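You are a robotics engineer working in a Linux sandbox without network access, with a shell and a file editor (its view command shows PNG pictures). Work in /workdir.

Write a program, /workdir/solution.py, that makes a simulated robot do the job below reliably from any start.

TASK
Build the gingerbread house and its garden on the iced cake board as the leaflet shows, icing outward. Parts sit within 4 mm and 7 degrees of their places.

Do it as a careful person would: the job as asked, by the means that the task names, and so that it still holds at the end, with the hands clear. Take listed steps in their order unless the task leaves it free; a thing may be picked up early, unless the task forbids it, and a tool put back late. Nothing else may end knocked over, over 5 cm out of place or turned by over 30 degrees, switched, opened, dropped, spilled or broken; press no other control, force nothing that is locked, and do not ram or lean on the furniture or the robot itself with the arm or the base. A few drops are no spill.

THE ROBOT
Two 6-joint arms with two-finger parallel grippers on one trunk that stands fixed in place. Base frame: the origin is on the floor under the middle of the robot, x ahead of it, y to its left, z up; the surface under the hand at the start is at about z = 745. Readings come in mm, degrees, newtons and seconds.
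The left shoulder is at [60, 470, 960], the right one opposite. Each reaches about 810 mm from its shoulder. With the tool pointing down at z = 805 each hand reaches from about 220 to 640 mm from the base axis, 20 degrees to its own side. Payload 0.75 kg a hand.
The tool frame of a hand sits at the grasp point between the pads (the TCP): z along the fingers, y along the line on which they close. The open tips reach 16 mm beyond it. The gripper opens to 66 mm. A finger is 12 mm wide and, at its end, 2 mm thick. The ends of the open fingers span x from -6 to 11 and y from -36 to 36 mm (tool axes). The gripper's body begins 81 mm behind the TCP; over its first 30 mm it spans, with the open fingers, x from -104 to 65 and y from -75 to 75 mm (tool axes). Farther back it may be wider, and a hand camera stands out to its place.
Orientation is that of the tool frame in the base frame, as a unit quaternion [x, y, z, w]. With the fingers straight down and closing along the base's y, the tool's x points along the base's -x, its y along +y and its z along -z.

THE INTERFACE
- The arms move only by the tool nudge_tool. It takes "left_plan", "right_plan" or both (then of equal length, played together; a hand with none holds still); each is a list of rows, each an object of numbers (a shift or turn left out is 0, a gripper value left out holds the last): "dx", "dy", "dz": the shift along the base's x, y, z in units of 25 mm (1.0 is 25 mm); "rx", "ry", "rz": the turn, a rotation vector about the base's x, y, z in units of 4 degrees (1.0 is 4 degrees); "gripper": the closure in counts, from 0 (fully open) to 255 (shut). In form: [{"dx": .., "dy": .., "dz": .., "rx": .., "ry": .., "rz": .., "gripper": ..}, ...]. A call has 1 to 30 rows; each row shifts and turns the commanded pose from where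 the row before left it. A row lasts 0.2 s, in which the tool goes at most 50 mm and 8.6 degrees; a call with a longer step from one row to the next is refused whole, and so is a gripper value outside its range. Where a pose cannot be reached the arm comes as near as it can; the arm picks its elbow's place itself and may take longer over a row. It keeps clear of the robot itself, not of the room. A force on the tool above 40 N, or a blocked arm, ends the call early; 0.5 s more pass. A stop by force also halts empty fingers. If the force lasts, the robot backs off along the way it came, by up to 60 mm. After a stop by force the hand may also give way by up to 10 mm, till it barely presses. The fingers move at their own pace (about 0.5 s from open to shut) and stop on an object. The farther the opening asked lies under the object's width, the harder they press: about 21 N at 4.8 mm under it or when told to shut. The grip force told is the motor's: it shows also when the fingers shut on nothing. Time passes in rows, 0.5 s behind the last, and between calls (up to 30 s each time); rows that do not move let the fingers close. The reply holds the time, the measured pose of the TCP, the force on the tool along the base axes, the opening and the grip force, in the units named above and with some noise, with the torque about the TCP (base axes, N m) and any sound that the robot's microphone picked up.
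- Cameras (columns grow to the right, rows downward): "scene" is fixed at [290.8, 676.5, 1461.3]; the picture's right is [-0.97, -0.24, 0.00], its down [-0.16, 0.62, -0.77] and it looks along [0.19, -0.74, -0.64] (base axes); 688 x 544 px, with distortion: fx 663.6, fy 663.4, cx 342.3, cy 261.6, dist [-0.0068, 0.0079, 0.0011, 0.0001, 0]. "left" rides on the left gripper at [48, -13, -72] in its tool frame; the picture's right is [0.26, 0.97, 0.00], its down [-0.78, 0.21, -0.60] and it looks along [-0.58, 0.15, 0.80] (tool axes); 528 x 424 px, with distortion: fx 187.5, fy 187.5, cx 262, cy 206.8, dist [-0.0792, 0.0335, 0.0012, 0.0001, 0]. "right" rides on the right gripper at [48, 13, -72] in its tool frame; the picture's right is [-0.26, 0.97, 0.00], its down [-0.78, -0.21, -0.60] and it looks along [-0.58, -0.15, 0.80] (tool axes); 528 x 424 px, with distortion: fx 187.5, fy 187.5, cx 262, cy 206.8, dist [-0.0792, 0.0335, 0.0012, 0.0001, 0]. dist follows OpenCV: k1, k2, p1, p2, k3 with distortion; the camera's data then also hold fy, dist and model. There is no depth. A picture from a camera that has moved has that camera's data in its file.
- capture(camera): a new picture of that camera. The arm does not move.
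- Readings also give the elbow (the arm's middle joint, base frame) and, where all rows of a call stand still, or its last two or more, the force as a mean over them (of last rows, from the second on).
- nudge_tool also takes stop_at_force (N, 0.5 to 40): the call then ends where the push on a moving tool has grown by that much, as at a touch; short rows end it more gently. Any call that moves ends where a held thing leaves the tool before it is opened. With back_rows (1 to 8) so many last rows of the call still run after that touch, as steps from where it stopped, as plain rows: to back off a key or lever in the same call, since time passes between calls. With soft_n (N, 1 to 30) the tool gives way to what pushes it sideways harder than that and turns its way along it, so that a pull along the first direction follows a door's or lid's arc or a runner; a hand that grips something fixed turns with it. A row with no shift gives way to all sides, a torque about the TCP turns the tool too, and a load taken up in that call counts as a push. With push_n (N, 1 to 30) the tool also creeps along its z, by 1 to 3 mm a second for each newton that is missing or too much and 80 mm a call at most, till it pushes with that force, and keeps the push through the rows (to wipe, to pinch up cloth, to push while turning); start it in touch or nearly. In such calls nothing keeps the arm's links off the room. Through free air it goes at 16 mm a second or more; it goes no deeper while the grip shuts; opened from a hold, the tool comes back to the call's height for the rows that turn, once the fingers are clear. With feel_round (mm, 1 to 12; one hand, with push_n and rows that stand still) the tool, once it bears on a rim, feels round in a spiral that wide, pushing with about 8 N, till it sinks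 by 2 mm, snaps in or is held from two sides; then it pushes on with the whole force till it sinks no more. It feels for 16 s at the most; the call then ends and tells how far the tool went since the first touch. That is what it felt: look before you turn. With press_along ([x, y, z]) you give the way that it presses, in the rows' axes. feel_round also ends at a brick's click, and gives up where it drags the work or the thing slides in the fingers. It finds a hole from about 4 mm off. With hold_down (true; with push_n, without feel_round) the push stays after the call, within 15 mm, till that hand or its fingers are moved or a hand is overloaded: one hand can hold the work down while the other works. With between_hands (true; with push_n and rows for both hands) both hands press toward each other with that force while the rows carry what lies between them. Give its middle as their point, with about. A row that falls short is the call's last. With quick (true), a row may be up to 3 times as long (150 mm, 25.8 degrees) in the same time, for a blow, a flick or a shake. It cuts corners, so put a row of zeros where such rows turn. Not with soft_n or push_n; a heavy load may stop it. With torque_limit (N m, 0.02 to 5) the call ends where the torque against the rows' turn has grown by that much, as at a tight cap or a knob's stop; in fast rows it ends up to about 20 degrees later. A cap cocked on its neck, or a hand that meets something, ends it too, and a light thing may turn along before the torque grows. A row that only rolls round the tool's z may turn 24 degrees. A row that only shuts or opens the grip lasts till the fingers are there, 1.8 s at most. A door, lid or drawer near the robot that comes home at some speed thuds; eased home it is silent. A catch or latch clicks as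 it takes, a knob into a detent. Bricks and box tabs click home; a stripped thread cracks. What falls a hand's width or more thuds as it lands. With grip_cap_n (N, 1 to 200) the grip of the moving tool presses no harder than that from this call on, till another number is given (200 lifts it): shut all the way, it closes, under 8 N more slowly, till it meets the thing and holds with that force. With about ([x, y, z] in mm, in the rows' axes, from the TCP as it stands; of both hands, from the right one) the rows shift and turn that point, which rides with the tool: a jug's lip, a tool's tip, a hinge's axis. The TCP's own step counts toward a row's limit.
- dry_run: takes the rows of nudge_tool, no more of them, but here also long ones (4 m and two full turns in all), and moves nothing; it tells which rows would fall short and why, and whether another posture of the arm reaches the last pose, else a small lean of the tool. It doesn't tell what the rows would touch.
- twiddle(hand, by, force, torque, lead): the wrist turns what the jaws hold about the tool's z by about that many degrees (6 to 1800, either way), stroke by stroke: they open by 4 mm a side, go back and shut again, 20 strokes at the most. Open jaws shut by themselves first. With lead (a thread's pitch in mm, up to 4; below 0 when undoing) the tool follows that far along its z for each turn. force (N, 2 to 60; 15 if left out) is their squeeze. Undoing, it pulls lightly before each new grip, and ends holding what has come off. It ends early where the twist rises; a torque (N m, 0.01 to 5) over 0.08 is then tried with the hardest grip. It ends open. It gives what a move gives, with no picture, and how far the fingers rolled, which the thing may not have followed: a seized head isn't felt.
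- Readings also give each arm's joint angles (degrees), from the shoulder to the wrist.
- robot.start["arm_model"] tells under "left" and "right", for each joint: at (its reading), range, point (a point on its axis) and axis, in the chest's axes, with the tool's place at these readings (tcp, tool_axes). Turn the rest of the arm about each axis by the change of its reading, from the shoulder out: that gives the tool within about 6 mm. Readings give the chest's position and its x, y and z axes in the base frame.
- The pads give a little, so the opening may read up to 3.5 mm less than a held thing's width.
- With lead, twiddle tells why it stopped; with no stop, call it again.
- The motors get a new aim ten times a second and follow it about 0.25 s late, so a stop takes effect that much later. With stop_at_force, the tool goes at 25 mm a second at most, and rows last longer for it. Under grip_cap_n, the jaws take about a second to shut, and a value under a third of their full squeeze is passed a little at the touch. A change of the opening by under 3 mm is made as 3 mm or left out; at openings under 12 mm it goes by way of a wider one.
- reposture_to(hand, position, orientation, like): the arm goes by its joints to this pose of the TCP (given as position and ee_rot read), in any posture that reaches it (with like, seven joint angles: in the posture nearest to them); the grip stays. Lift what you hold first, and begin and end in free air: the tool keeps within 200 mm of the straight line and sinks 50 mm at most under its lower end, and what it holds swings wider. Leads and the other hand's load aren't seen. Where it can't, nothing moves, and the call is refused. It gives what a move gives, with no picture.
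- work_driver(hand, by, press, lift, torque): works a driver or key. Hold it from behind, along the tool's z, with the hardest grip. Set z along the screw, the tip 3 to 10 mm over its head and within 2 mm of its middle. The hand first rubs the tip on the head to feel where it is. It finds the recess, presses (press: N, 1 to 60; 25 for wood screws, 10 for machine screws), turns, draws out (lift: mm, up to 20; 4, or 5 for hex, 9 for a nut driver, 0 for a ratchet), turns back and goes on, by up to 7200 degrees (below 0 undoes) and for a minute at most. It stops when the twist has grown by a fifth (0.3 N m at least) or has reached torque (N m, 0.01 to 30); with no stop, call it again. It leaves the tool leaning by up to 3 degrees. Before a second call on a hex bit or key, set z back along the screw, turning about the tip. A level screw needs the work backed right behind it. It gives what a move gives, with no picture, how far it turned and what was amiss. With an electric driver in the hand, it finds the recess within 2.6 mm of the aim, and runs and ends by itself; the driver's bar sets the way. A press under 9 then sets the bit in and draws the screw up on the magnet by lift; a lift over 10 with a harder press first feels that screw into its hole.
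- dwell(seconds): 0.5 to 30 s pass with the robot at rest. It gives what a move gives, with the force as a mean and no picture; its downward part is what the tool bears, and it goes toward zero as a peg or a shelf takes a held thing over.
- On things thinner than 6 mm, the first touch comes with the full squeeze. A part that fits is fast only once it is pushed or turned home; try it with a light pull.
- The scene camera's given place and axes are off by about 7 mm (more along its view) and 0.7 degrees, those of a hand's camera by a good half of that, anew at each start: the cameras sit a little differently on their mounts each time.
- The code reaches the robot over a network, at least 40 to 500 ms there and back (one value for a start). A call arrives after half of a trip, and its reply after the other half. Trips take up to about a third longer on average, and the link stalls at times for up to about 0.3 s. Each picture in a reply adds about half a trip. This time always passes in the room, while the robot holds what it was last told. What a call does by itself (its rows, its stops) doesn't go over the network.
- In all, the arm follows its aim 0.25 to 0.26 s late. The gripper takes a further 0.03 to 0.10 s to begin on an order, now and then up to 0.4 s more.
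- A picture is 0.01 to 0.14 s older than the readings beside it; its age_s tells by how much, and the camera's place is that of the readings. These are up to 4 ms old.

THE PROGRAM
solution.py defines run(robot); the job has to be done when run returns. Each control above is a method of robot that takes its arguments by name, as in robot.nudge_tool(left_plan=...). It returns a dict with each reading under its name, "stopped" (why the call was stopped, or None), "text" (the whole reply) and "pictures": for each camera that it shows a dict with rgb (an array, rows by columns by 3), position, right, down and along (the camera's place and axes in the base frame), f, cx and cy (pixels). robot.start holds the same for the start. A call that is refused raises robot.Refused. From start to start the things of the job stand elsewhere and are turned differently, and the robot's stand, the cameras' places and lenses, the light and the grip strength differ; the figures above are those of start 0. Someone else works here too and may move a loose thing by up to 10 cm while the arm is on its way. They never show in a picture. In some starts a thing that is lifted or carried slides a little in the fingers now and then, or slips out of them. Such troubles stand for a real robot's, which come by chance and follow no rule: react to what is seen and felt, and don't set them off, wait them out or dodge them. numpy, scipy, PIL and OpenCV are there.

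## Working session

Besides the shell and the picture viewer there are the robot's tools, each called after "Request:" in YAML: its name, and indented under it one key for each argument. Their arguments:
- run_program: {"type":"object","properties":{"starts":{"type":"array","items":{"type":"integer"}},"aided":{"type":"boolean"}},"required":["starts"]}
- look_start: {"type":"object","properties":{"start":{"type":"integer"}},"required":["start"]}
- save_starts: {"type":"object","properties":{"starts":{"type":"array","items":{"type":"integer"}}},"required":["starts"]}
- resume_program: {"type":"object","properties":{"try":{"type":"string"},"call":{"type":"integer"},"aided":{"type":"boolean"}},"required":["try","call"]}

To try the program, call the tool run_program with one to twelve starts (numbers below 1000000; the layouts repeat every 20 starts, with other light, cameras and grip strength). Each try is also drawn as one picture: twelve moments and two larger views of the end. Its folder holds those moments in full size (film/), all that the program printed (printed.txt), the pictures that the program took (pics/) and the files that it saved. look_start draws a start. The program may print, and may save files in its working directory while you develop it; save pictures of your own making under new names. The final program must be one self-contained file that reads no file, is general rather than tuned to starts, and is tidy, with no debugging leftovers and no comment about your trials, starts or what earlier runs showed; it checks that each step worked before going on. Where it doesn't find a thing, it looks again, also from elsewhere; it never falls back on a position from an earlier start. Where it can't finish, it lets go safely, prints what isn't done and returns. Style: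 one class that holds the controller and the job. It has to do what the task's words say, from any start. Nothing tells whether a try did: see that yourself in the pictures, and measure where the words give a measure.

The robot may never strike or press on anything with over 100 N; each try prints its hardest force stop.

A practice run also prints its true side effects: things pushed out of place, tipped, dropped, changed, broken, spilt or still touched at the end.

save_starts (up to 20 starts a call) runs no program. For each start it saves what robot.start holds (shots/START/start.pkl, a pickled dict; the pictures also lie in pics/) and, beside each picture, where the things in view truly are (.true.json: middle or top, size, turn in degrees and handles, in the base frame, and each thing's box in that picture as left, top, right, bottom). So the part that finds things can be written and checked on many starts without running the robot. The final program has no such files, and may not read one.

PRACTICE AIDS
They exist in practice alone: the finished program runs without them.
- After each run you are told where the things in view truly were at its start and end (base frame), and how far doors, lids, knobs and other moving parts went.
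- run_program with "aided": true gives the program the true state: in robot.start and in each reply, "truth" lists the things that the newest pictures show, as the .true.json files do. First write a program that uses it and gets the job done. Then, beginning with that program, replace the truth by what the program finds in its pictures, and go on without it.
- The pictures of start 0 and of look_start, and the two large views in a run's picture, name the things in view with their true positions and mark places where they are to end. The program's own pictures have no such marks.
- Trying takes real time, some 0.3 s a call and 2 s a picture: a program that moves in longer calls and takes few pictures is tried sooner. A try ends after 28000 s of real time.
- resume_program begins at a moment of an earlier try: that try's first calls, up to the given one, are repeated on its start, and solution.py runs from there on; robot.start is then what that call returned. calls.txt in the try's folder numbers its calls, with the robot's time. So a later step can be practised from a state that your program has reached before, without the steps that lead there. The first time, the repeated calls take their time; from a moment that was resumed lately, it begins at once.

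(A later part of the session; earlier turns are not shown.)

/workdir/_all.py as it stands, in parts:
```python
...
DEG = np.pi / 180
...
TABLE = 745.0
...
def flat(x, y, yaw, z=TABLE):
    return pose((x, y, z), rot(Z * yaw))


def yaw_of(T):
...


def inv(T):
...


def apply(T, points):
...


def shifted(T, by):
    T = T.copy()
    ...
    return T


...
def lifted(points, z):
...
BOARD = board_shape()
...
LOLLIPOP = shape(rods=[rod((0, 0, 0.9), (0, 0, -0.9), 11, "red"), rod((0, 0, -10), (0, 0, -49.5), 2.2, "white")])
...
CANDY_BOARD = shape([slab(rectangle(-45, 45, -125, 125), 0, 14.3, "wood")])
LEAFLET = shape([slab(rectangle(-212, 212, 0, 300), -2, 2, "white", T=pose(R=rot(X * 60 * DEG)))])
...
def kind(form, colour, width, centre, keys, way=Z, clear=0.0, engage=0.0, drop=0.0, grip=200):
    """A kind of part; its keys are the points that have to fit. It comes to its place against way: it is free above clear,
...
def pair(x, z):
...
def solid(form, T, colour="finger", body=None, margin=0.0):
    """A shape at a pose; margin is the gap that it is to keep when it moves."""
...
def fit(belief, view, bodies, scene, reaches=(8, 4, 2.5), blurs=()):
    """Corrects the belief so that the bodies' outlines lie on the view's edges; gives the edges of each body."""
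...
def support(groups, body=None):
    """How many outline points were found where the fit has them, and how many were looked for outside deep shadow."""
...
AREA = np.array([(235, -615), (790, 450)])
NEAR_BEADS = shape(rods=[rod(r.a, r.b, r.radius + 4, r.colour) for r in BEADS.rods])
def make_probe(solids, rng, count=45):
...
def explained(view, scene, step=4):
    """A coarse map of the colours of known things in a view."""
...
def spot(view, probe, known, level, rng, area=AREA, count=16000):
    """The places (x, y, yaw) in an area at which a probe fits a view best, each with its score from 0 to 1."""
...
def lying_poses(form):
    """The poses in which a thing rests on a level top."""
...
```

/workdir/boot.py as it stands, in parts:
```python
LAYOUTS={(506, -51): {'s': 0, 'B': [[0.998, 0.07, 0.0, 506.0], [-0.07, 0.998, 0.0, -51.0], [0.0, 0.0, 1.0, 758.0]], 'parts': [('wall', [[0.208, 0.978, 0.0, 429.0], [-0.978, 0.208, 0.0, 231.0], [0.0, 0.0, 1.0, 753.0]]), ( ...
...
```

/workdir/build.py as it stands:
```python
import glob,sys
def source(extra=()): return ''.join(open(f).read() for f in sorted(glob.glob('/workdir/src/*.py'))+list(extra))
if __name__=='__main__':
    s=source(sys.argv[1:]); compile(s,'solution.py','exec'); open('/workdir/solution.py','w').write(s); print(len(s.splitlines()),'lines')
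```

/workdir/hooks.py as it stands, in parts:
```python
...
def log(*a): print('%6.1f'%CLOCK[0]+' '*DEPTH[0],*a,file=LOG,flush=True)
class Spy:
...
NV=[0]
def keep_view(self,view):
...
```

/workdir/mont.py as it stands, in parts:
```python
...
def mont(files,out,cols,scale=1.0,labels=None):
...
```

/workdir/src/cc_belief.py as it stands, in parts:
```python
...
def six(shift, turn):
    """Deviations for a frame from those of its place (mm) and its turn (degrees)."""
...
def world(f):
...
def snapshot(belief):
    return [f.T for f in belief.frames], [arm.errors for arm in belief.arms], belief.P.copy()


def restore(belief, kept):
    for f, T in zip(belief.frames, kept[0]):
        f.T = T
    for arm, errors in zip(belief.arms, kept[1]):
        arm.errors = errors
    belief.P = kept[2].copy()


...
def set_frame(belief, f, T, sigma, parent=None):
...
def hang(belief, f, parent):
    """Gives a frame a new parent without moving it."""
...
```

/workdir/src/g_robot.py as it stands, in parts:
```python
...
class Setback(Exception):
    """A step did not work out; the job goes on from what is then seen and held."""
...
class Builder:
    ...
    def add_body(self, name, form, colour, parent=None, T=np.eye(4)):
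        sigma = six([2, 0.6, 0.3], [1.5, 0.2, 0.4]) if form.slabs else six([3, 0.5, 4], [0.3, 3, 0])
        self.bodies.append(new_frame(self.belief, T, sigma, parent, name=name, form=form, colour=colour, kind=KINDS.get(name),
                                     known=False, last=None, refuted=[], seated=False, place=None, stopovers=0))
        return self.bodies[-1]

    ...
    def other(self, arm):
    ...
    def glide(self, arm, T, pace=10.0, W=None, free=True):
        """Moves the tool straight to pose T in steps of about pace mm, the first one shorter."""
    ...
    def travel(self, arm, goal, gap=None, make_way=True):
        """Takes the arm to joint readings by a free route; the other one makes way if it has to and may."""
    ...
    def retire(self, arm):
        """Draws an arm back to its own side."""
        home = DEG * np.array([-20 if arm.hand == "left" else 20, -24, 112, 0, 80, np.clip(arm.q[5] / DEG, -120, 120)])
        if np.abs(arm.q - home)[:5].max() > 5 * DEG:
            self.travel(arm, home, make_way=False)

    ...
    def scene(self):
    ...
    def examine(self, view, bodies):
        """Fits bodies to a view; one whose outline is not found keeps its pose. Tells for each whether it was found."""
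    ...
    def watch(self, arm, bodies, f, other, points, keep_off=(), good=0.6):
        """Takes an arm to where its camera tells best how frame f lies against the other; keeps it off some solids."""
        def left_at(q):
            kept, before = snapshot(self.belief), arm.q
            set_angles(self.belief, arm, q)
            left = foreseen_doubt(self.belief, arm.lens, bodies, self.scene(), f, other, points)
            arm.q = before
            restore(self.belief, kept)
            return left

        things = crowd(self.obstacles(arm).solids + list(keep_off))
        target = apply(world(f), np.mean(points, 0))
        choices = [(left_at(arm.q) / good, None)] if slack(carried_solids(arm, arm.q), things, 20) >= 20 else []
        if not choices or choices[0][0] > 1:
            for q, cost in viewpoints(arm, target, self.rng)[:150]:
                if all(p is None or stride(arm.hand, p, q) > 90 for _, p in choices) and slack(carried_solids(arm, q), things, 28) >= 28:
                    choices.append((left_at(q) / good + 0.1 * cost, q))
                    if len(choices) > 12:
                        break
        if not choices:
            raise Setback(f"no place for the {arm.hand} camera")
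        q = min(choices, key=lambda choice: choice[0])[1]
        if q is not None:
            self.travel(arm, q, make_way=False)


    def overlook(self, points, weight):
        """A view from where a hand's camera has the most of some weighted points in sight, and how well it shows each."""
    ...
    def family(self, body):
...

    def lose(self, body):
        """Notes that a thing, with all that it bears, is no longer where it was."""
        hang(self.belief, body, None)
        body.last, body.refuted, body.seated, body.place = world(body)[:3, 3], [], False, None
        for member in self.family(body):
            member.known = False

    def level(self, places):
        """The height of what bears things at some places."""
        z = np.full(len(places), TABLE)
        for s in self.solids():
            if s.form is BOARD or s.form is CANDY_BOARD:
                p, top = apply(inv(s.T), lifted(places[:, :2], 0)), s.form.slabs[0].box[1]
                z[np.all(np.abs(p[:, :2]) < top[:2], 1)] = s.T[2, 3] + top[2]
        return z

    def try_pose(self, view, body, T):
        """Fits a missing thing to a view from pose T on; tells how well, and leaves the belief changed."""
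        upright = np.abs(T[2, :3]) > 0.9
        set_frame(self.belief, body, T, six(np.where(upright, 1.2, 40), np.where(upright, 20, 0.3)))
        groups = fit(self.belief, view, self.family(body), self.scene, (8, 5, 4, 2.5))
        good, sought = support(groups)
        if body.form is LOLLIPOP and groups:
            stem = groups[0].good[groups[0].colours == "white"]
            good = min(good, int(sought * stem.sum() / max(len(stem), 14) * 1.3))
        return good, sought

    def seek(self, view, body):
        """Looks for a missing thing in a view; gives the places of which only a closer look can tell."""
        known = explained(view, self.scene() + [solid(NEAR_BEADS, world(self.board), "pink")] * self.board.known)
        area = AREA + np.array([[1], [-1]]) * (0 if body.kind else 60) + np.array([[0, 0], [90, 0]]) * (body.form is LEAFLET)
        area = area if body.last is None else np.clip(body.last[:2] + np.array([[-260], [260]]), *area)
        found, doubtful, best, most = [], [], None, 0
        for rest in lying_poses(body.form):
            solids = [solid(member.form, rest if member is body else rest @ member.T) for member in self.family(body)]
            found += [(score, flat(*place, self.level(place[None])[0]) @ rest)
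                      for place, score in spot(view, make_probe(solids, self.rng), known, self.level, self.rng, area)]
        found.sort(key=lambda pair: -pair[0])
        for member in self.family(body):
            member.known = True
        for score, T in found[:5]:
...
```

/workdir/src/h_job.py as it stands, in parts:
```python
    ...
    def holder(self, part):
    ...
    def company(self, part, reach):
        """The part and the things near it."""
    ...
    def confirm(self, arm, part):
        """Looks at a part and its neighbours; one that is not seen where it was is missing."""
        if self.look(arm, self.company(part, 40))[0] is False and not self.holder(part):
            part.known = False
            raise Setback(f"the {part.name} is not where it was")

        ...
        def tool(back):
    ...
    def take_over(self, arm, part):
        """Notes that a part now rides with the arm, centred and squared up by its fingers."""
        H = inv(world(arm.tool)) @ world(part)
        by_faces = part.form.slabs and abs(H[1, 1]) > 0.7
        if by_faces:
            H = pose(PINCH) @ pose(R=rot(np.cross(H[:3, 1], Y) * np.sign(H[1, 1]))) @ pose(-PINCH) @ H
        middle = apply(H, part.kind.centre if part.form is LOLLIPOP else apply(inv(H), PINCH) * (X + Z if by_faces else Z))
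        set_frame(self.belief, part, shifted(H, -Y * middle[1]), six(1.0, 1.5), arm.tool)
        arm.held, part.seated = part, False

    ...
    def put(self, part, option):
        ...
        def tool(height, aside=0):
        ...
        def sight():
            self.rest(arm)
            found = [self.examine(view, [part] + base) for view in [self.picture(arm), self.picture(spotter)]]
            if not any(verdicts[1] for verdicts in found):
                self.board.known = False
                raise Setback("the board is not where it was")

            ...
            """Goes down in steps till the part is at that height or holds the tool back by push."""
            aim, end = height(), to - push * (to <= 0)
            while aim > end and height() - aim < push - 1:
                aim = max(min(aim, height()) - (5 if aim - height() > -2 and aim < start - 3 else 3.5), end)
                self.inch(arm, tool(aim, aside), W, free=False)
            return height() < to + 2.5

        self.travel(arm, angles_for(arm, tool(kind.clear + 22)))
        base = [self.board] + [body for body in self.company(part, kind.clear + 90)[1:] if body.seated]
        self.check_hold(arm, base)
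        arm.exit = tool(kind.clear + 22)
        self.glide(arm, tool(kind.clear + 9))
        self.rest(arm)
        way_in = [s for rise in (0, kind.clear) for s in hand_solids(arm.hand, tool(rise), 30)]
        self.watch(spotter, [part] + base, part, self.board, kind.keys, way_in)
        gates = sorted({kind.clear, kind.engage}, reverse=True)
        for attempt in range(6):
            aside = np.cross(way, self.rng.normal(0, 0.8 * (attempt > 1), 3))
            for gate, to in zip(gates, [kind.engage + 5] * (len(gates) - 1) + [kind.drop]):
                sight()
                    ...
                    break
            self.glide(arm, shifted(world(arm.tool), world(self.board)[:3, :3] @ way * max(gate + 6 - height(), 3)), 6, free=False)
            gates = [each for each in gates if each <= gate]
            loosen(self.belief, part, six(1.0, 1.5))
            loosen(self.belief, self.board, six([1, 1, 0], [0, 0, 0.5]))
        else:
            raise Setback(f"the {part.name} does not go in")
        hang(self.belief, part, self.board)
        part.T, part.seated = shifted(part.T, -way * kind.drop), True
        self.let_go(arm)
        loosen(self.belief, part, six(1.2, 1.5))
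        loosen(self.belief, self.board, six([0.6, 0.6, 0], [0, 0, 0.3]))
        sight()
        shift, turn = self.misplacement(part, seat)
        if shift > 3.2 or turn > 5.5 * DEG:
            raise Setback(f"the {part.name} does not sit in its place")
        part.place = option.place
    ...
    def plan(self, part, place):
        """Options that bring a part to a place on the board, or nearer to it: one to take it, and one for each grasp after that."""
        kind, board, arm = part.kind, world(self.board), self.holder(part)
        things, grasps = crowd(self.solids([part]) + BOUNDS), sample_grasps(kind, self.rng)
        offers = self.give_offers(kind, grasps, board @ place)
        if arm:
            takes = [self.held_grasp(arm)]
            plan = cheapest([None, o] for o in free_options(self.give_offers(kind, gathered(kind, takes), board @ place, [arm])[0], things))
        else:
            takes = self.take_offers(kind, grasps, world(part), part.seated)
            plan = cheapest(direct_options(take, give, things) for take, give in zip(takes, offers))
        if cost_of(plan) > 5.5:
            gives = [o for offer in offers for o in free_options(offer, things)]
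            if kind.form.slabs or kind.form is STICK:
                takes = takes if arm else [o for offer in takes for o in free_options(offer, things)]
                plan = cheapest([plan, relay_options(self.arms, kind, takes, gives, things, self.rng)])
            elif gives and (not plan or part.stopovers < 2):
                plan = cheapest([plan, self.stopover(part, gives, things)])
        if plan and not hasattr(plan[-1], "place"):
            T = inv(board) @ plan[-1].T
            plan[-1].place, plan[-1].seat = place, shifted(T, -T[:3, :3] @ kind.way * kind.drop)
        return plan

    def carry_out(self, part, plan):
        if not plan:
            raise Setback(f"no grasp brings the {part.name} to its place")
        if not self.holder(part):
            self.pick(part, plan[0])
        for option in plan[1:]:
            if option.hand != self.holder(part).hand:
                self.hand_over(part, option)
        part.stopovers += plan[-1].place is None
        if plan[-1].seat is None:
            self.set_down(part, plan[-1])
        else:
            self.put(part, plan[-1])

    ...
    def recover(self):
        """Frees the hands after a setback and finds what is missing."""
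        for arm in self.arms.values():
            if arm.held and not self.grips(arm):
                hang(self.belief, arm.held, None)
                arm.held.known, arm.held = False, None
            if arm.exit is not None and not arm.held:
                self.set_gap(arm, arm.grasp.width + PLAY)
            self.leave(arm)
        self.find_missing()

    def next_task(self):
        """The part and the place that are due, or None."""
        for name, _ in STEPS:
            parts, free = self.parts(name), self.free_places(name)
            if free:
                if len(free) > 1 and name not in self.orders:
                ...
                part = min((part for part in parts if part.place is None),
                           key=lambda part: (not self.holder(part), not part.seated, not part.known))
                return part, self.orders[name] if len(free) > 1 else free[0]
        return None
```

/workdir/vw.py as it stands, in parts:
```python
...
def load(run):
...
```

View /workdir/start0/pics/000_scene.png

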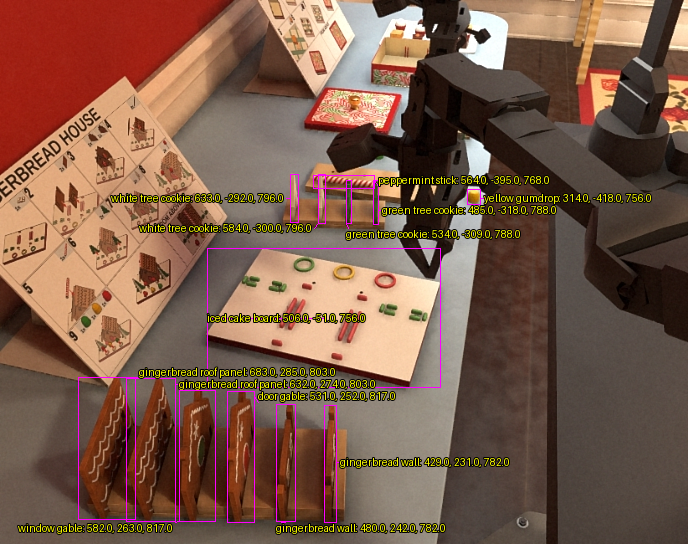

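```bash
cd /workdir && cat > t27.py <<'E'
from vw import *
ims=[]
for run in sys.argv[1:]:
    V=load(run)
    print(run,[ (d['cam'],d['call']) for d in V[:10]])
    k=0
    for d in V[:10]:
        if k and d['call']==k: continue
        k=d['call']; im=cv2.imdecode(d['jpg'],1)[...,::-1]; ims.append(cv2.resize(im,(480,384),interpolation=cv2.INTER_AREA))
        if len(ims)%4==0: break
mont(ims,'v/o.png',4)
E
python t27.py 013_start0 013_start9 013_start14; cat dev.py | cut -c1-220
```

```text
013_start0 [('scene', 5), ('right', 7), ('right', 7), ('right', 9), ('right', 9), ('left', 11), ('left', 11), ('left', 14), ('left', 14), ('right', 17)]
013_start9 [('scene', 5), ('right', 7), ('right', 7), ('right', 9), ('right', 9), ('left', 12), ('left', 12), ('left', 14), ('left', 14), ('left', 17)]
013_start14 [('scene', 5), ('right', 7), ('right', 7), ('right', 10), ('right', 10), ('right', 12), ('right', 12), ('right', 16), ('right', 16), ('right', 19)]
import glob, pickle, json, os, sys
from build import source
open('/workdir/_all.py','w').write(source()); exec(compile(source(),'/workdir/_all.py','exec'),globals())
np.set_printoptions(precision=2,suppress=True,linewidth=190)
def draw(view,bodies,s=2,col=(0,255,255),pts=None):
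    "bodies: list of (form,T)"
    im=cv2.resize(view.rgb[...,::-1].clip(0,255).astype('uint8'),None,fx=s,fy=s,interpolation=cv2.INTER_CUBIC)
    for form,T in bodies:
        e=apply(inv(T),view.T[:3,3]); rows,_=outline(form,e)
        for a,b,_ in rows:
            n=int(np.linalg.norm(b-a)/1.0)+2; P=apply(T,np.linspace(a,b,n)); d=P-view.T[:3,3]; L=np.linalg.norm(d,axis=1); d/=L[:,None]
            ok=np.ones(n,bool)
            for f2,T2 in bodies: ok&=cast(f2,apply(inv(T2),view.T[:3,3]),d@T2[:3,:3])>L-3
            uv=project(view,P); ok&=inside(view,uv,0)
            for u in ((uv[ok]+.5)*s-.5).round().astype(int): im[min(u[1],im.shape[0]-1),min(u[0],im.shape[1]-1)]=col
    if pts is not None:
        for u in ((pts+.5)*s-.5).round().astype(int): cv2.circle(im,tuple(map(int,u)),1,(255,0,0),-1)
    return im
def shots(run,cam=None):
    "list of (view, reply-with-readings, tag) from an exploration log"
    out=[]; last=None
    for t,o in pickle.load(open(f'/workdir/runs/{run}/log.pkl','rb')):
        if 'time_s' in o: last=o
        for c,p in o['pictures'].items():
            if cam in(None,c): v=make_view(p); v.cam=c; v.read=last; v.tag=t; v.truth=o.get('truth'); out.append(v)
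    return out
from mont import mont
def offline(run,start):
    "calibrates from an exploration log; gives Record with belief, arms, board, views"
    o=pickle.load(open(f'/workdir/shots/{start}/start.pkl','rb')); V=shots(run); b=new_belief(); W=Record(belief=b,arms={},views=V,M={},start=o,bodies=[],gap={h:66 for h in HANDS})
    t=json.load(open(f'/workdir/shots/{start}/pics/000_scene.true.json'))['things']; W.truth={}
    for x in t+[x for v in V for x in (v.truth or [])]: 
        if not any(np.linalg.norm(np.subtract(y['centre'],x['centre']))<3 for y in W.truth.setdefault(x['name'],[])): W.truth[x['name']].append(x)
    t=W.truth['iced cake board'][0]
    W.board=new_frame(b,flat(*t['centre'][:2],t['yaw']*DEG,758),six([.3,.3,1],[0,0,.3]),form=BOARD,colour='icing'); W.bodies.append(W.board)
    for h in HANDS:
        v=make_view(o['pictures'][h]); q=read_angles(h,o); W.M[h]=inv(forward(h,q))@v.T; a=W.arms[h]=new_arm(b,h,q,W.M[h]); v.frame=a.camera
        F=[new_frame(b,pose((0,s*o[h+'_finger_gap']/2,0)),six(0,0),a.tool,colour='finger',form=FINGERS[s]) for s in(-1,1)]
        g=fit(b,v,F,lambda:[],(8,4,2.5),(9,6,4,2.5,1.5))
    def scene(): 
        S=[solid(x.form,world(x),x.colour,x) for x in W.bodies]
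        for h,a in W.arms.items(): S+=hand_solids(h,world(a.tool),W.gap[h])+arm_solids(h,true_angles(a,a.q))
        return S
    def setup(v):
        for h,a in W.arms.items():
            q=read_angles(h,v.read); W.gap[h]=v.read[h+'_finger_gap']
            if h==v.cam:
                if not hasattr(v,'given'): v.given=v.T
                q=inverse(h,v.given@inv(W.M[h])); v.frame=a.camera
            set_angles(b,a,q)
        v.T=world(v.frame)
    W.scene=scene; W.setup=setup
    for v in V:
        if v.cam=='scene': continue
        setup(v); kept=snapshot(b); d=doubt(b,W.board,v.frame)
        g=fit(b,v,[W.board],scene,(8,4,2.5),(7,5,3.5,2.5,1.5) if d>3 else ()); n,m=support(g); v.sup=(round(d,1),n,m)
        if n<30 or n<.5*m: restore(b,kept)
    return W
```

View /workdir/v/o.png

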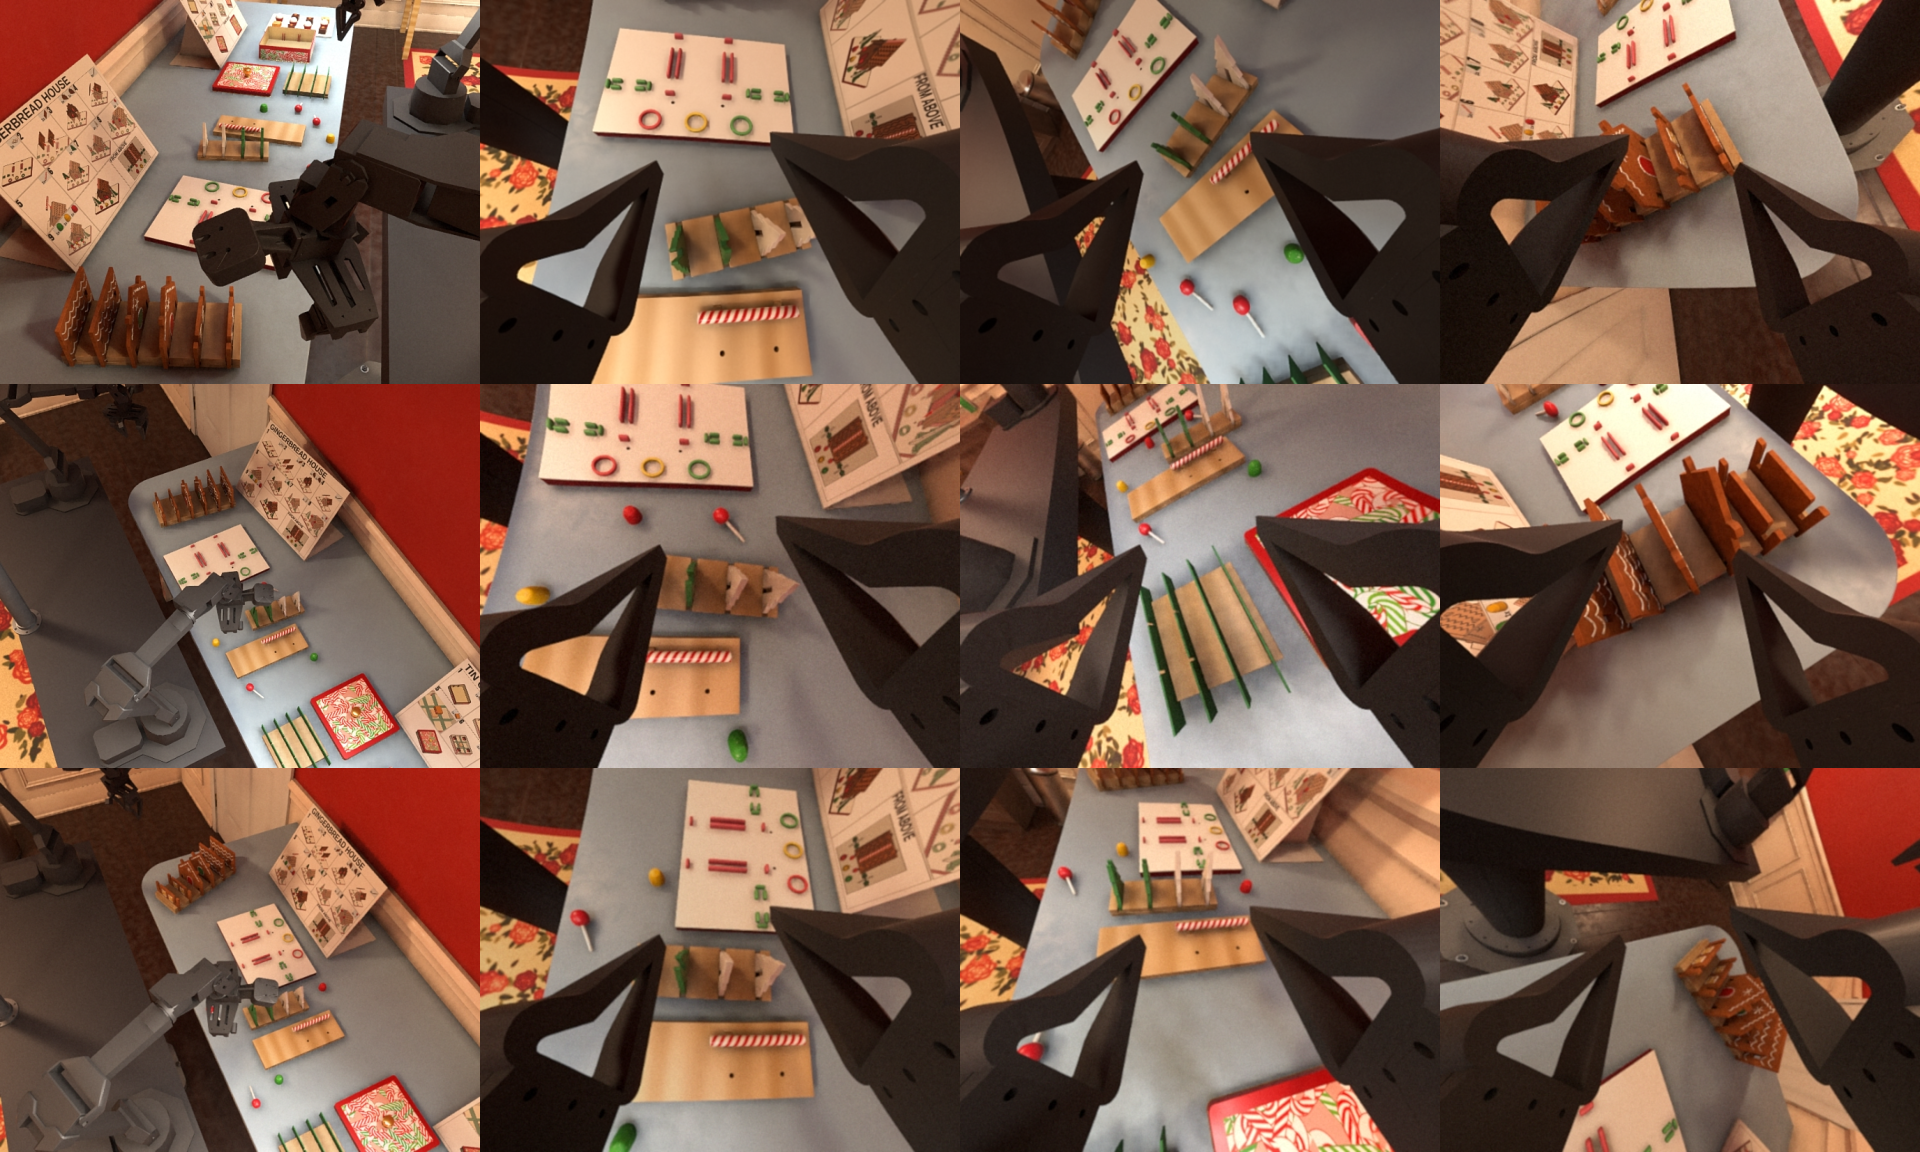

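```bash
cd /workdir && cat t23.py t24.py | cut -c1-240; python - <<'E'
import numpy as np
exec(open('boot.py').readline())
for k,L in sorted(LAYOUTS.items(),key=lambda kv:kv[1]['s']):
    f=lambda a:'%d,%d,%d'%(a[0][3],a[1][3],np.degrees(np.arctan2(a[1][0],a[0][0])))
    print(L['s'],'B',f(L['B']),'|',' | '.join(f(r) for r in L['racks']),'|',' '.join('%s%d,%d'%(n[0],T[0][3],T[1][3]) for n,T in L['parts'] if 'lolli' in n or 'gum' in n))
E
```

```text
from pl import *
rng=np.random.default_rng(0); arms={h:Record(hand=h,errors=np.zeros(12)) for h in HANDS}; GR={n:sample_grasps(KINDS[n],rng,1500) for n,_ in STEPS}
def acc(B,name,place,built):
    k=KINDS[name]; T=B@place; way=T[:3,:3]@k.way; seats=shifted(T,way*k.drop)@symmetries(k)
    return min([(o.cost,o.hand[0]) for a in arms.values() for o in free_options(make_offer(a,k,GR[name],seats,way,k.clear+22),crowd(built+BOUNDS),4,60)] or [(9.9,'-')])
for yaw in map(int,sys.argv[1:]):
  for x,y in ((350,0),(400,0),(450,0),(400,-70),(400,70)):
    B=flat(x,y,yaw*DEG,758); built=[solid(BOARD,B)]; out=[]
    for name,places in STEPS:
        S=[solid(KINDS[name].form,B@p) for p in places]
        if name in('wall','door gable','window gable','stick'): built+=S; continue
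        if len(places)==1: r=[acc(B,name,places[0],built)]
        else:
            last=[acc(B,name,places[i],built+[S[1-i]]) for i in(0,1)]; i=int(last[1][0]<last[0][0]); r=[acc(B,name,places[1-i],built),last[i]]
        built+=S; out.append(name[:2]+' '+' '.join('%s%.1f'%(h,c) for c,h in r))
    print('%4d %d %3d'%(yaw,x,y),' | '.join(out),flush=True)
from pl import *
for n in range(20):
    b=make(n); out=[]; gone=[]
    for name,_ in STEPS[:-1]:
        for p in b.parts(name):
            gone.append(p); th=crowd(b.solids(gone)+BOUNDS)
            L=[o for f in b.take_offers(p.kind,sample_grasps(p.kind,b.rng,1200),world(p)) for o in free_options(f,th,4,60)]
            c=min([o.cost for o in L] or [99])
            if c>2.2: out.append('%s%s:%.1f'%(name[:7],world(p)[:2,3].round().astype(int),c))
    print(n,'yaw %.0f'%(yaw_of(world(b.board))/DEG),world(b.board)[:2,3].round(),'front %.0f'%b.front,*out,flush=True)
0 B 506,-51,-4 | 556,258,-77 | 558,-304,-79 | 512,-420,-90 | 683,-91,-90 | l360,-492 l422,-554 r350,-268 y314,-418
1 B 452,55,-180 | 517,367,-90 | 467,-196,-92 | 457,-322,-87 | 650,15,-90 | l310,-144 l655,-204 r619,-388 y302,-336
2 B 513,-57,-98 | 559,262,-97 | 436,-290,-89 | 494,-415,-78 | 658,-97,-90 | l322,-405 l639,-290 r313,-229 y582,-533
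3 B 488,-112,-90 | 431,218,-97 | 471,-363,-83 | 462,-470,-90 | 650,-152,-90 | l396,-594 l695,-252 r308,-324 y298,-439
4 B 448,34,85 | 446,289,-94 | 529,-244,-83 | 555,-380,-105 | 650,-6,-90 | l299,-496 l355,-290 r275,-362 y448,-167
5 B 452,86,-166 | 467,325,-83 | 517,-183,-67 | 407,-344,-85 | 650,46,-90 | l312,-127 l708,-314 r518,-486 y426,-238
6 B 434,-19,7 | 424,251,-70 | 494,-268,-94 | 463,-379,-85 | 650,-59,-90 | l316,-275 l714,-206 r316,-478 y327,-189
7 B 502,-19,-30 | 472,255,-85 | 490,-281,-64 | 512,-420,-90 | 705,-59,-90 | l617,-542 l672,-240 r393,-513 y305,-351
8 B 534,25,90 | 532,310,-96 | 507,-203,-92 | 446,-323,-89 | 659,-15,-90 | l362,-15 l657,-198 r431,-431 y531,-428
9 B 431,-3,2 | 468,270,-94 | 521,-265,-94 | 434,-376,-90 | 650,-43,-90 | l327,-459 l536,-161 r409,-164 y300,-279
10 B 482,63,-177 | 512,317,-97 | 383,-225,-73 | 495,-361,-87 | 655,23,-90 | l535,-101 l616,-468 r341,-469 y599,-90
11 B 503,12,-87 | 481,313,-64 | 565,-234,-100 | 489,-368,-96 | 650,-28,-90 | l654,-71 l694,-483 r315,-189 y350,-99
12 B 444,-25,104 | 489,253,-92 | 439,-284,-103 | 468,-421,-89 | 650,-65,-90 | l358,-518 l615,-313 r529,-514 y303,-337
13 B 429,-84,168 | 466,209,-82 | 520,-307,-70 | 459,-461,-82 | 650,-124,-90 | l380,-253 l614,-586 r620,-463 y289,-515
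14 B 582,-45,87 | 484,315,-70 | 511,-262,-92 | 528,-374,-90 | 710,-85,-90 | l330,-183 l338,-487 r678,-254 y435,-110
15 B 531,-94,90 | 426,209,-109 | 497,-318,-87 | 462,-420,-90 | 654,-134,-90 | l343,-178 l454,-533 r633,-283 y279,-124
16 B 480,22,163 | 489,317,-69 | 516,-188,-94 | 519,-304,-89 | 673,-18,-90 | l326,-264 l334,-180 r654,-222 y328,-358
17 B 484,46,-122 | 582,356,-103 | 534,-204,-85 | 503,-331,-85 | 672,6,-90 | l305,-190 l676,-327 r365,-419 y414,-183
18 B 510,-134,-87 | 492,166,-102 | 511,-364,-90 | 509,-474,-87 | 650,-174,-90 | l661,-194 l658,-295 r588,-573 y318,-367
19 B 447,30,108 | 456,322,-82 | 447,-215,-98 | 462,-370,-90 | 650,-10,-90 | l574,-484 l713,-406 r374,-488 y608,-272
```

```bash
cd /workdir && python - <<'E'
import re
def sub(path,a,b,n=1):
    s=open(path).read(); assert s.count(a)>=1,(path,a); open(path,'w').write(s.replace(a,b) if n==0 else s.replace(a,b,n))
g='src/g_robot.py'; h='src/h_job.py'
sub(g,"known=False, last=None, refuted=[], seated=False, place=None, stopovers=0))","known=False, last=None, haunts=[], refuted=[], place=None, stopovers=0))")
sub(g,"""-20 if arm.hand == "left" else 20, -24""","""30 if arm.hand == "left" else -30, -24""")
sub(g,"""            self.travel(arm, q, make_way=False)


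    def overlook""","""            self.travel(arm, q, make_way=False)

    def overlook""")
s=open(g).read(); s=s[:s.index("    def lose(self, body):")]+'''    def lose(self, body):
        """Notes that a thing, with all that it bears, is not where it was believed to be."""
        if self.holder(body):
            self.holder(body).held = None
        else:
            body.haunts = [(body.parent, body.T)]
        hang(self.belief, body, None)
        body.last, body.refuted, body.place = world(body)[:3, 3], [], None
        for member in self.family(body):
            member.known = False

    def level(self, places):
        """The height of what bears things at some places."""
        z = np.full(len(places), TABLE)
        for s in self.solids():
            if s.form is BOARD or s.form is CANDY_BOARD:
                p, top = apply(inv(s.T), lifted(places[:, :2], 0)), s.form.slabs[0].box[1]
                z[np.all(np.abs(p[:, :2]) < top[:2], 1)] = s.T[2, 3] + top[2]
        return z

    def try_pose(self, view, body, parent, T):
        """Fits a missing thing to a view from pose T on; tells how well, and leaves the belief changed."""
        upright = np.abs(T[2, :3]) > 0.9
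        set_frame(self.belief, body, T, six(2.5, 2.5) if parent else six(np.where(upright, 1.2, 40), np.where(upright, 20, 0.3)), parent)
        groups = fit(self.belief, view, self.family(body), self.scene, (8, 5, 4, 2.5))
        good, sought = support(groups)
        if body.form is LOLLIPOP and groups:
            stem = groups[0].good[groups[0].colours == "white"]
            good = min(good, int(sought * stem.sum() / max(len(stem), 14) * 1.3))
        return good, sought

    def candidates(self, view, body):
        """The poses on the table in which a missing thing has the right colours in a view, the best first."""
        known = explained(view, self.scene() + [solid(NEAR_BEADS, world(self.board), "pink")] * self.board.known)
        area = AREA + np.array([[1], [-1]]) * (0 if body.kind else 60) + np.array([[0, 0], [90, 0]]) * (body.form is LEAFLET)
        area = area if body.last is None else np.clip(body.last[:2] + np.array([[-260], [260]]), *area)
        found = []
        for rest in lying_poses(body.form):
            solids = [solid(member.form, rest if member is body else rest @ member.T) for member in self.family(body)]
            found += [(score, flat(*place, self.level(place[None])[0]) @ rest)
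                      for place, score in spot(view, make_probe(solids, self.rng), known, self.level, self.rng, area)]
        found.sort(key=lambda pair: -pair[0])
        return [T for score, T in found[:5] if score > max(0.1, found[0][0] / 2)]

    def seek(self, view, body):
        """Looks for a missing thing in a view; gives the places of which only a closer look can tell."""
        trials, doubtful, best, most = body.haunts + [(None, T) for T in self.candidates(view, body)], [], None, 0
        for member in self.family(body):
            member.known = True
        for parent, T in trials:
            place = (T if parent is None else world(parent) @ T)[:3, 3]
            if body.kind and np.linalg.norm(place - view.T[:3, 3]) / view.K[0, 0] > 1.5:
                doubtful += [place] * all(np.linalg.norm(place - p) > 25 for p in body.refuted)
                continue
            kept = snapshot(self.belief)
            good, sought = self.try_pose(view, body, parent, T)
            if good >= max(0.62 * sought, 11 if body.kind else 60) and 2 * good - sought > most:
                best, most = snapshot(self.belief), 2 * good - sought
            elif sought >= 14 and good < 0.5 * sought:
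                body.refuted.append(place)
            restore(self.belief, kept)
        if best:
            restore(self.belief, best)
        for member in self.family(body):
            member.known = best is not None
        view.T = world(view.frame)
        return [] if best else doubtful

    def missing(self):
        """The things to look for; a red gumdrop is told from the lollipops only once these are known."""
        lost = [body for body in self.bodies if not body.known and body.parent is None]
        return [body for body in lost if body.name != "red gumdrop" or not any(other.form is LOLLIPOP for other in lost)]

    def find_missing(self, looks=14):
        """Looks from the scene camera and then from ever new places, till all things are found."""
        points = lifted(np.mgrid[250:780:35, -600:440:35].reshape(2, -1).T, TABLE + 15)
        unseen, leads = np.ones(len(points)), np.zeros(len(points))
        for body in self.missing():
            if body.last is not None:
                unseen += 20 * (np.linalg.norm((points - body.last)[:, :2], axis=1) < 130)
        for look in range(looks):
            if not self.missing():
                return
            if look == 0:
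                for arm in self.arms.values():
                    self.retire(arm)
                view, seen = self.picture(), np.zeros(len(points))
            else:
                view, seen = self.overlook(points, unseen + leads)
            unseen, leads = unseen * (1 - 0.85 * seen), leads * (1 - seen)
            self.examine(view, [s.body for s in self.solids() if not self.holder(s.body)])
            for body in self.bodies:
                if any(body is other for other in self.missing()):
                    for p in self.seek(view, body):
                        leads[np.argmin(np.linalg.norm(points - p, axis=1))] = 150
        if self.missing():
            raise Setback(f"the {self.missing()[0].name} is not to be seen")
'''
open(g,'w').write(s)
b='src/cc_belief.py'
sub(b,"return [f.T for f in belief.frames], [arm","return [(f.T, f.parent) for f in belief.frames], [arm")
sub(b,"""    for f, T in zip(belief.frames, kept[0]):
        f.T = T""","""    for f, (T, parent) in zip(belief.frames, kept[0]):
        f.T, f.parent = T, parent""")
sub(h,"""        if self.look(arm, self.company(part, 40))[0] is False and not self.holder(part):
            part.known = False
            raise""","""        bodies = self.company(part, 40)
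        verdicts = self.look(arm, bodies)
        if verdicts[0] is False and not self.holder(part):
            self.lose(next((body for body, found in zip(bodies, verdicts) if body is part.parent and found is False), part))
            raise""")
sub(h,"""        set_frame(self.belief, part, shifted(H, -Y * middle[1]), six(1.0, 1.5), arm.tool)
        arm.held, part.seated = part, False""","""        if not self.holder(part):
            part.haunts = [(part.parent, part.T)]
        set_frame(self.belief, part, shifted(H, -Y * middle[1]), six(1.0, 1.5), arm.tool)
        arm.held = part""")
sub(h,"""                self.board.known = False
""","""                self.lose(self.board)
""")
sub(h,"[1:] if body.seated]","[1:] if body.parent is self.board]")
sub(h,"part.T, part.seated = shifted(part.T, -way * kind.drop), True","part.T = shifted(part.T, -way * kind.drop)")
sub(h,"world(part), part.seated)","world(part), part.parent is self.board)")
sub(h,"not self.holder(part), not part.seated, not part.known))","not self.holder(part), part.parent is not self.board))")
sub(h,"""                hang(self.belief, arm.held, None)
                arm.held.known, arm.held = False, None""","""                self.lose(arm.held)""")
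sub(h,"""        arm.exit = tool(kind.clear + 22)
        self.glide(arm, tool(kind.clear + 9))""","""        arm.exit, part.haunts = tool(kind.clear + 22), [(self.board, seat)]
        self.glide(arm, tool(kind.clear + 9))""")
E
cat > exp.py <<'E'

_tp=Builder.try_pose
def try_pose(self,view,body,parent,T):
    r=_tp(self,view,body,parent,T); W=world(body); log('   try',body.name,W[:2,3].round(),'%.0f'%(yaw_of(W)/DEG),'%d/%d'%r); return r
Builder.try_pose=try_pose
_seek=Builder.seek
def seek(self,view,body):
    r=_seek(self,view,body); W=world(body)
    if body.known: log('FOUND',body.name,W[:3,3].round(),'%.0f'%(yaw_of(W)/DEG))
    elif r: log('   leads',body.name,*[p[:2].round() for p in r])
    return r
Builder.seek=seek
_pic=Builder.picture
def picture(self,arm=None):
    v=_pic(self,arm); log(keep_view(self,v),'raw')
    with open('state.pkl','ab') as f: pickle.dump(dict(cam=arm.hand if arm else 'scene',q={h:a.q for h,a in self.arms.items()},gap={h:a.gap for h,a in self.arms.items()},n=NV[0]-1,truth=self.robot.truth),f)
    return v
Builder.picture=picture
def run(robot):
    pickle.dump(robot.start,open('start.pkl','wb'))
    b=Builder(Spy(robot))
    try: b.find_missing(9)
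    except Exception: log(traceback.format_exc())
    print('missing',[x.name for x in b.bodies if not x.known and x.parent is None],'calls',b.robot.n,'cpu %.0f'%time.process_time())
E
python build.py hooks.py exp.py; cat fake.py | cut -c1-250
```

```text
2285 lines
"""kinematic stand-in for the robot: catches programming errors only"""
import pickle,sys,os,numpy as np
D_='/tmp/fake'+sys.argv[1]; os.system(f'rm -rf {D_}; mkdir {D_}'); os.chdir(D_)
exec(compile(open('/workdir/solution.py').read(),'/workdir/solution.py','exec'))
import json
class Fake:
    class Refused(Exception): pass
    def __init__(s,n):
        s.start=pickle.load(open(f'/workdir/shots/{n}/start.pkl','rb')); s.start['truth']=json.load(open(f'/workdir/shots/{n}/pics/000_scene.true.json'))['things']
        s.T={h:forward(h,read_angles(h,s.start)) for h in HANDS}; s.gap={h:66 for h in HANDS}; s.t=0
        s.M={h:inv(s.T[h])@camera_pose(s.start['pictures'][h]) for h in HANDS}
    def reply(s):
        o=dict(stopped=None,text='time_s',time_s=s.t,pictures={})
        for h in HANDS:
            q=inverse(h,s.T[h]); T,P,_=chain(h,q)
            o.update({h+'_joint angles':np.insert(q/DEG*JOINT_SIGN[h],2,0),h+'_position':T[:3,3],h+'_elbow':P[2],h+'_ee_rot':Rotation.from_matrix(T[:3,:3]).as_quat(),h+'_finger_gap':s.gap[h],h+'_contact_force':[0,0,0],h+'_grasp_force':0})
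        return o
    def reposture_to(s,hand,position,orientation,like=None): s.T[hand]=pose(position,Rotation.from_quat(orientation).as_matrix()); s.t+=.8; return s.reply()
    def nudge_tool(s,**k):
        for h in HANDS:
            for r in k.get(h+'_plan',[]):
                T=s.T[h]; s.T[h]=pose(T[:3,3]+25*np.array([r['d'+a] for a in 'xyz']),rot(4*DEG*np.array([r['r'+a] for a in 'xyz']))@T[:3,:3]); s.t+=.2
                if 'gripper' in r: s.gap[h]=65.9-.2555*r['gripper'] if r['gripper']<255 else s.gap[h]-PLAY
        s.t+=.7; return s.reply()
    def capture(s,camera):
        p=dict(s.start['pictures'][camera])
        if camera!='scene': T=s.T[camera]@s.M[camera]; p.update(position=T[:3,3],right=T[:3,0],down=T[:3,1],along=T[:3,2])
        return dict(text='taken',pictures={camera:p})
def ex(self,view,bodies):
    view.T=world(view.frame); G=[e for e in (visible_edges(view,b,self.scene(),7) for b in bodies) if len(e.uv)>2]
    if G:
        for e in G: e.found,e.merit=e.uv,np.ones(len(e.uv))
        B=self.belief; J=np.concatenate([relative_sensitivity(B,e.body,view.frame) for e in G]); H=block_diag(*[edge_equations(view,e,1.5)[0] for e in G]); PJ=B.P@J.T
        B.P=B.P-PJ@np.linalg.solve(H@J@PJ+np.eye(len(H)),H)@PJ.T
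    for b in bodies: b.sighting=(sum(len(e.uv) for e in G if e.body is b),)*2
    return [True]*len(bodies)
_examine=ex
def friction_band(arm,q): return np.zeros(6),np.zeros(6)
_inch0=Builder.inch
def inch2(self,arm,T,*a,**k):
    p=arm.held
    if p is not None and getattr(p,'goal',None) is not None:
        S=world(self.board)@p.goal; way=S[:3,:3]@p.kind.way; h=np.mean((apply(T@p.T,p.kind.keys)-apply(S,p.kind.keys))@way)
        if h<0: T=shifted(T,-way*h)
    return _inch0(self,arm,T,*a,**k)
Builder.inch=inch2
run(Fake(int(sys.argv[1])))
```

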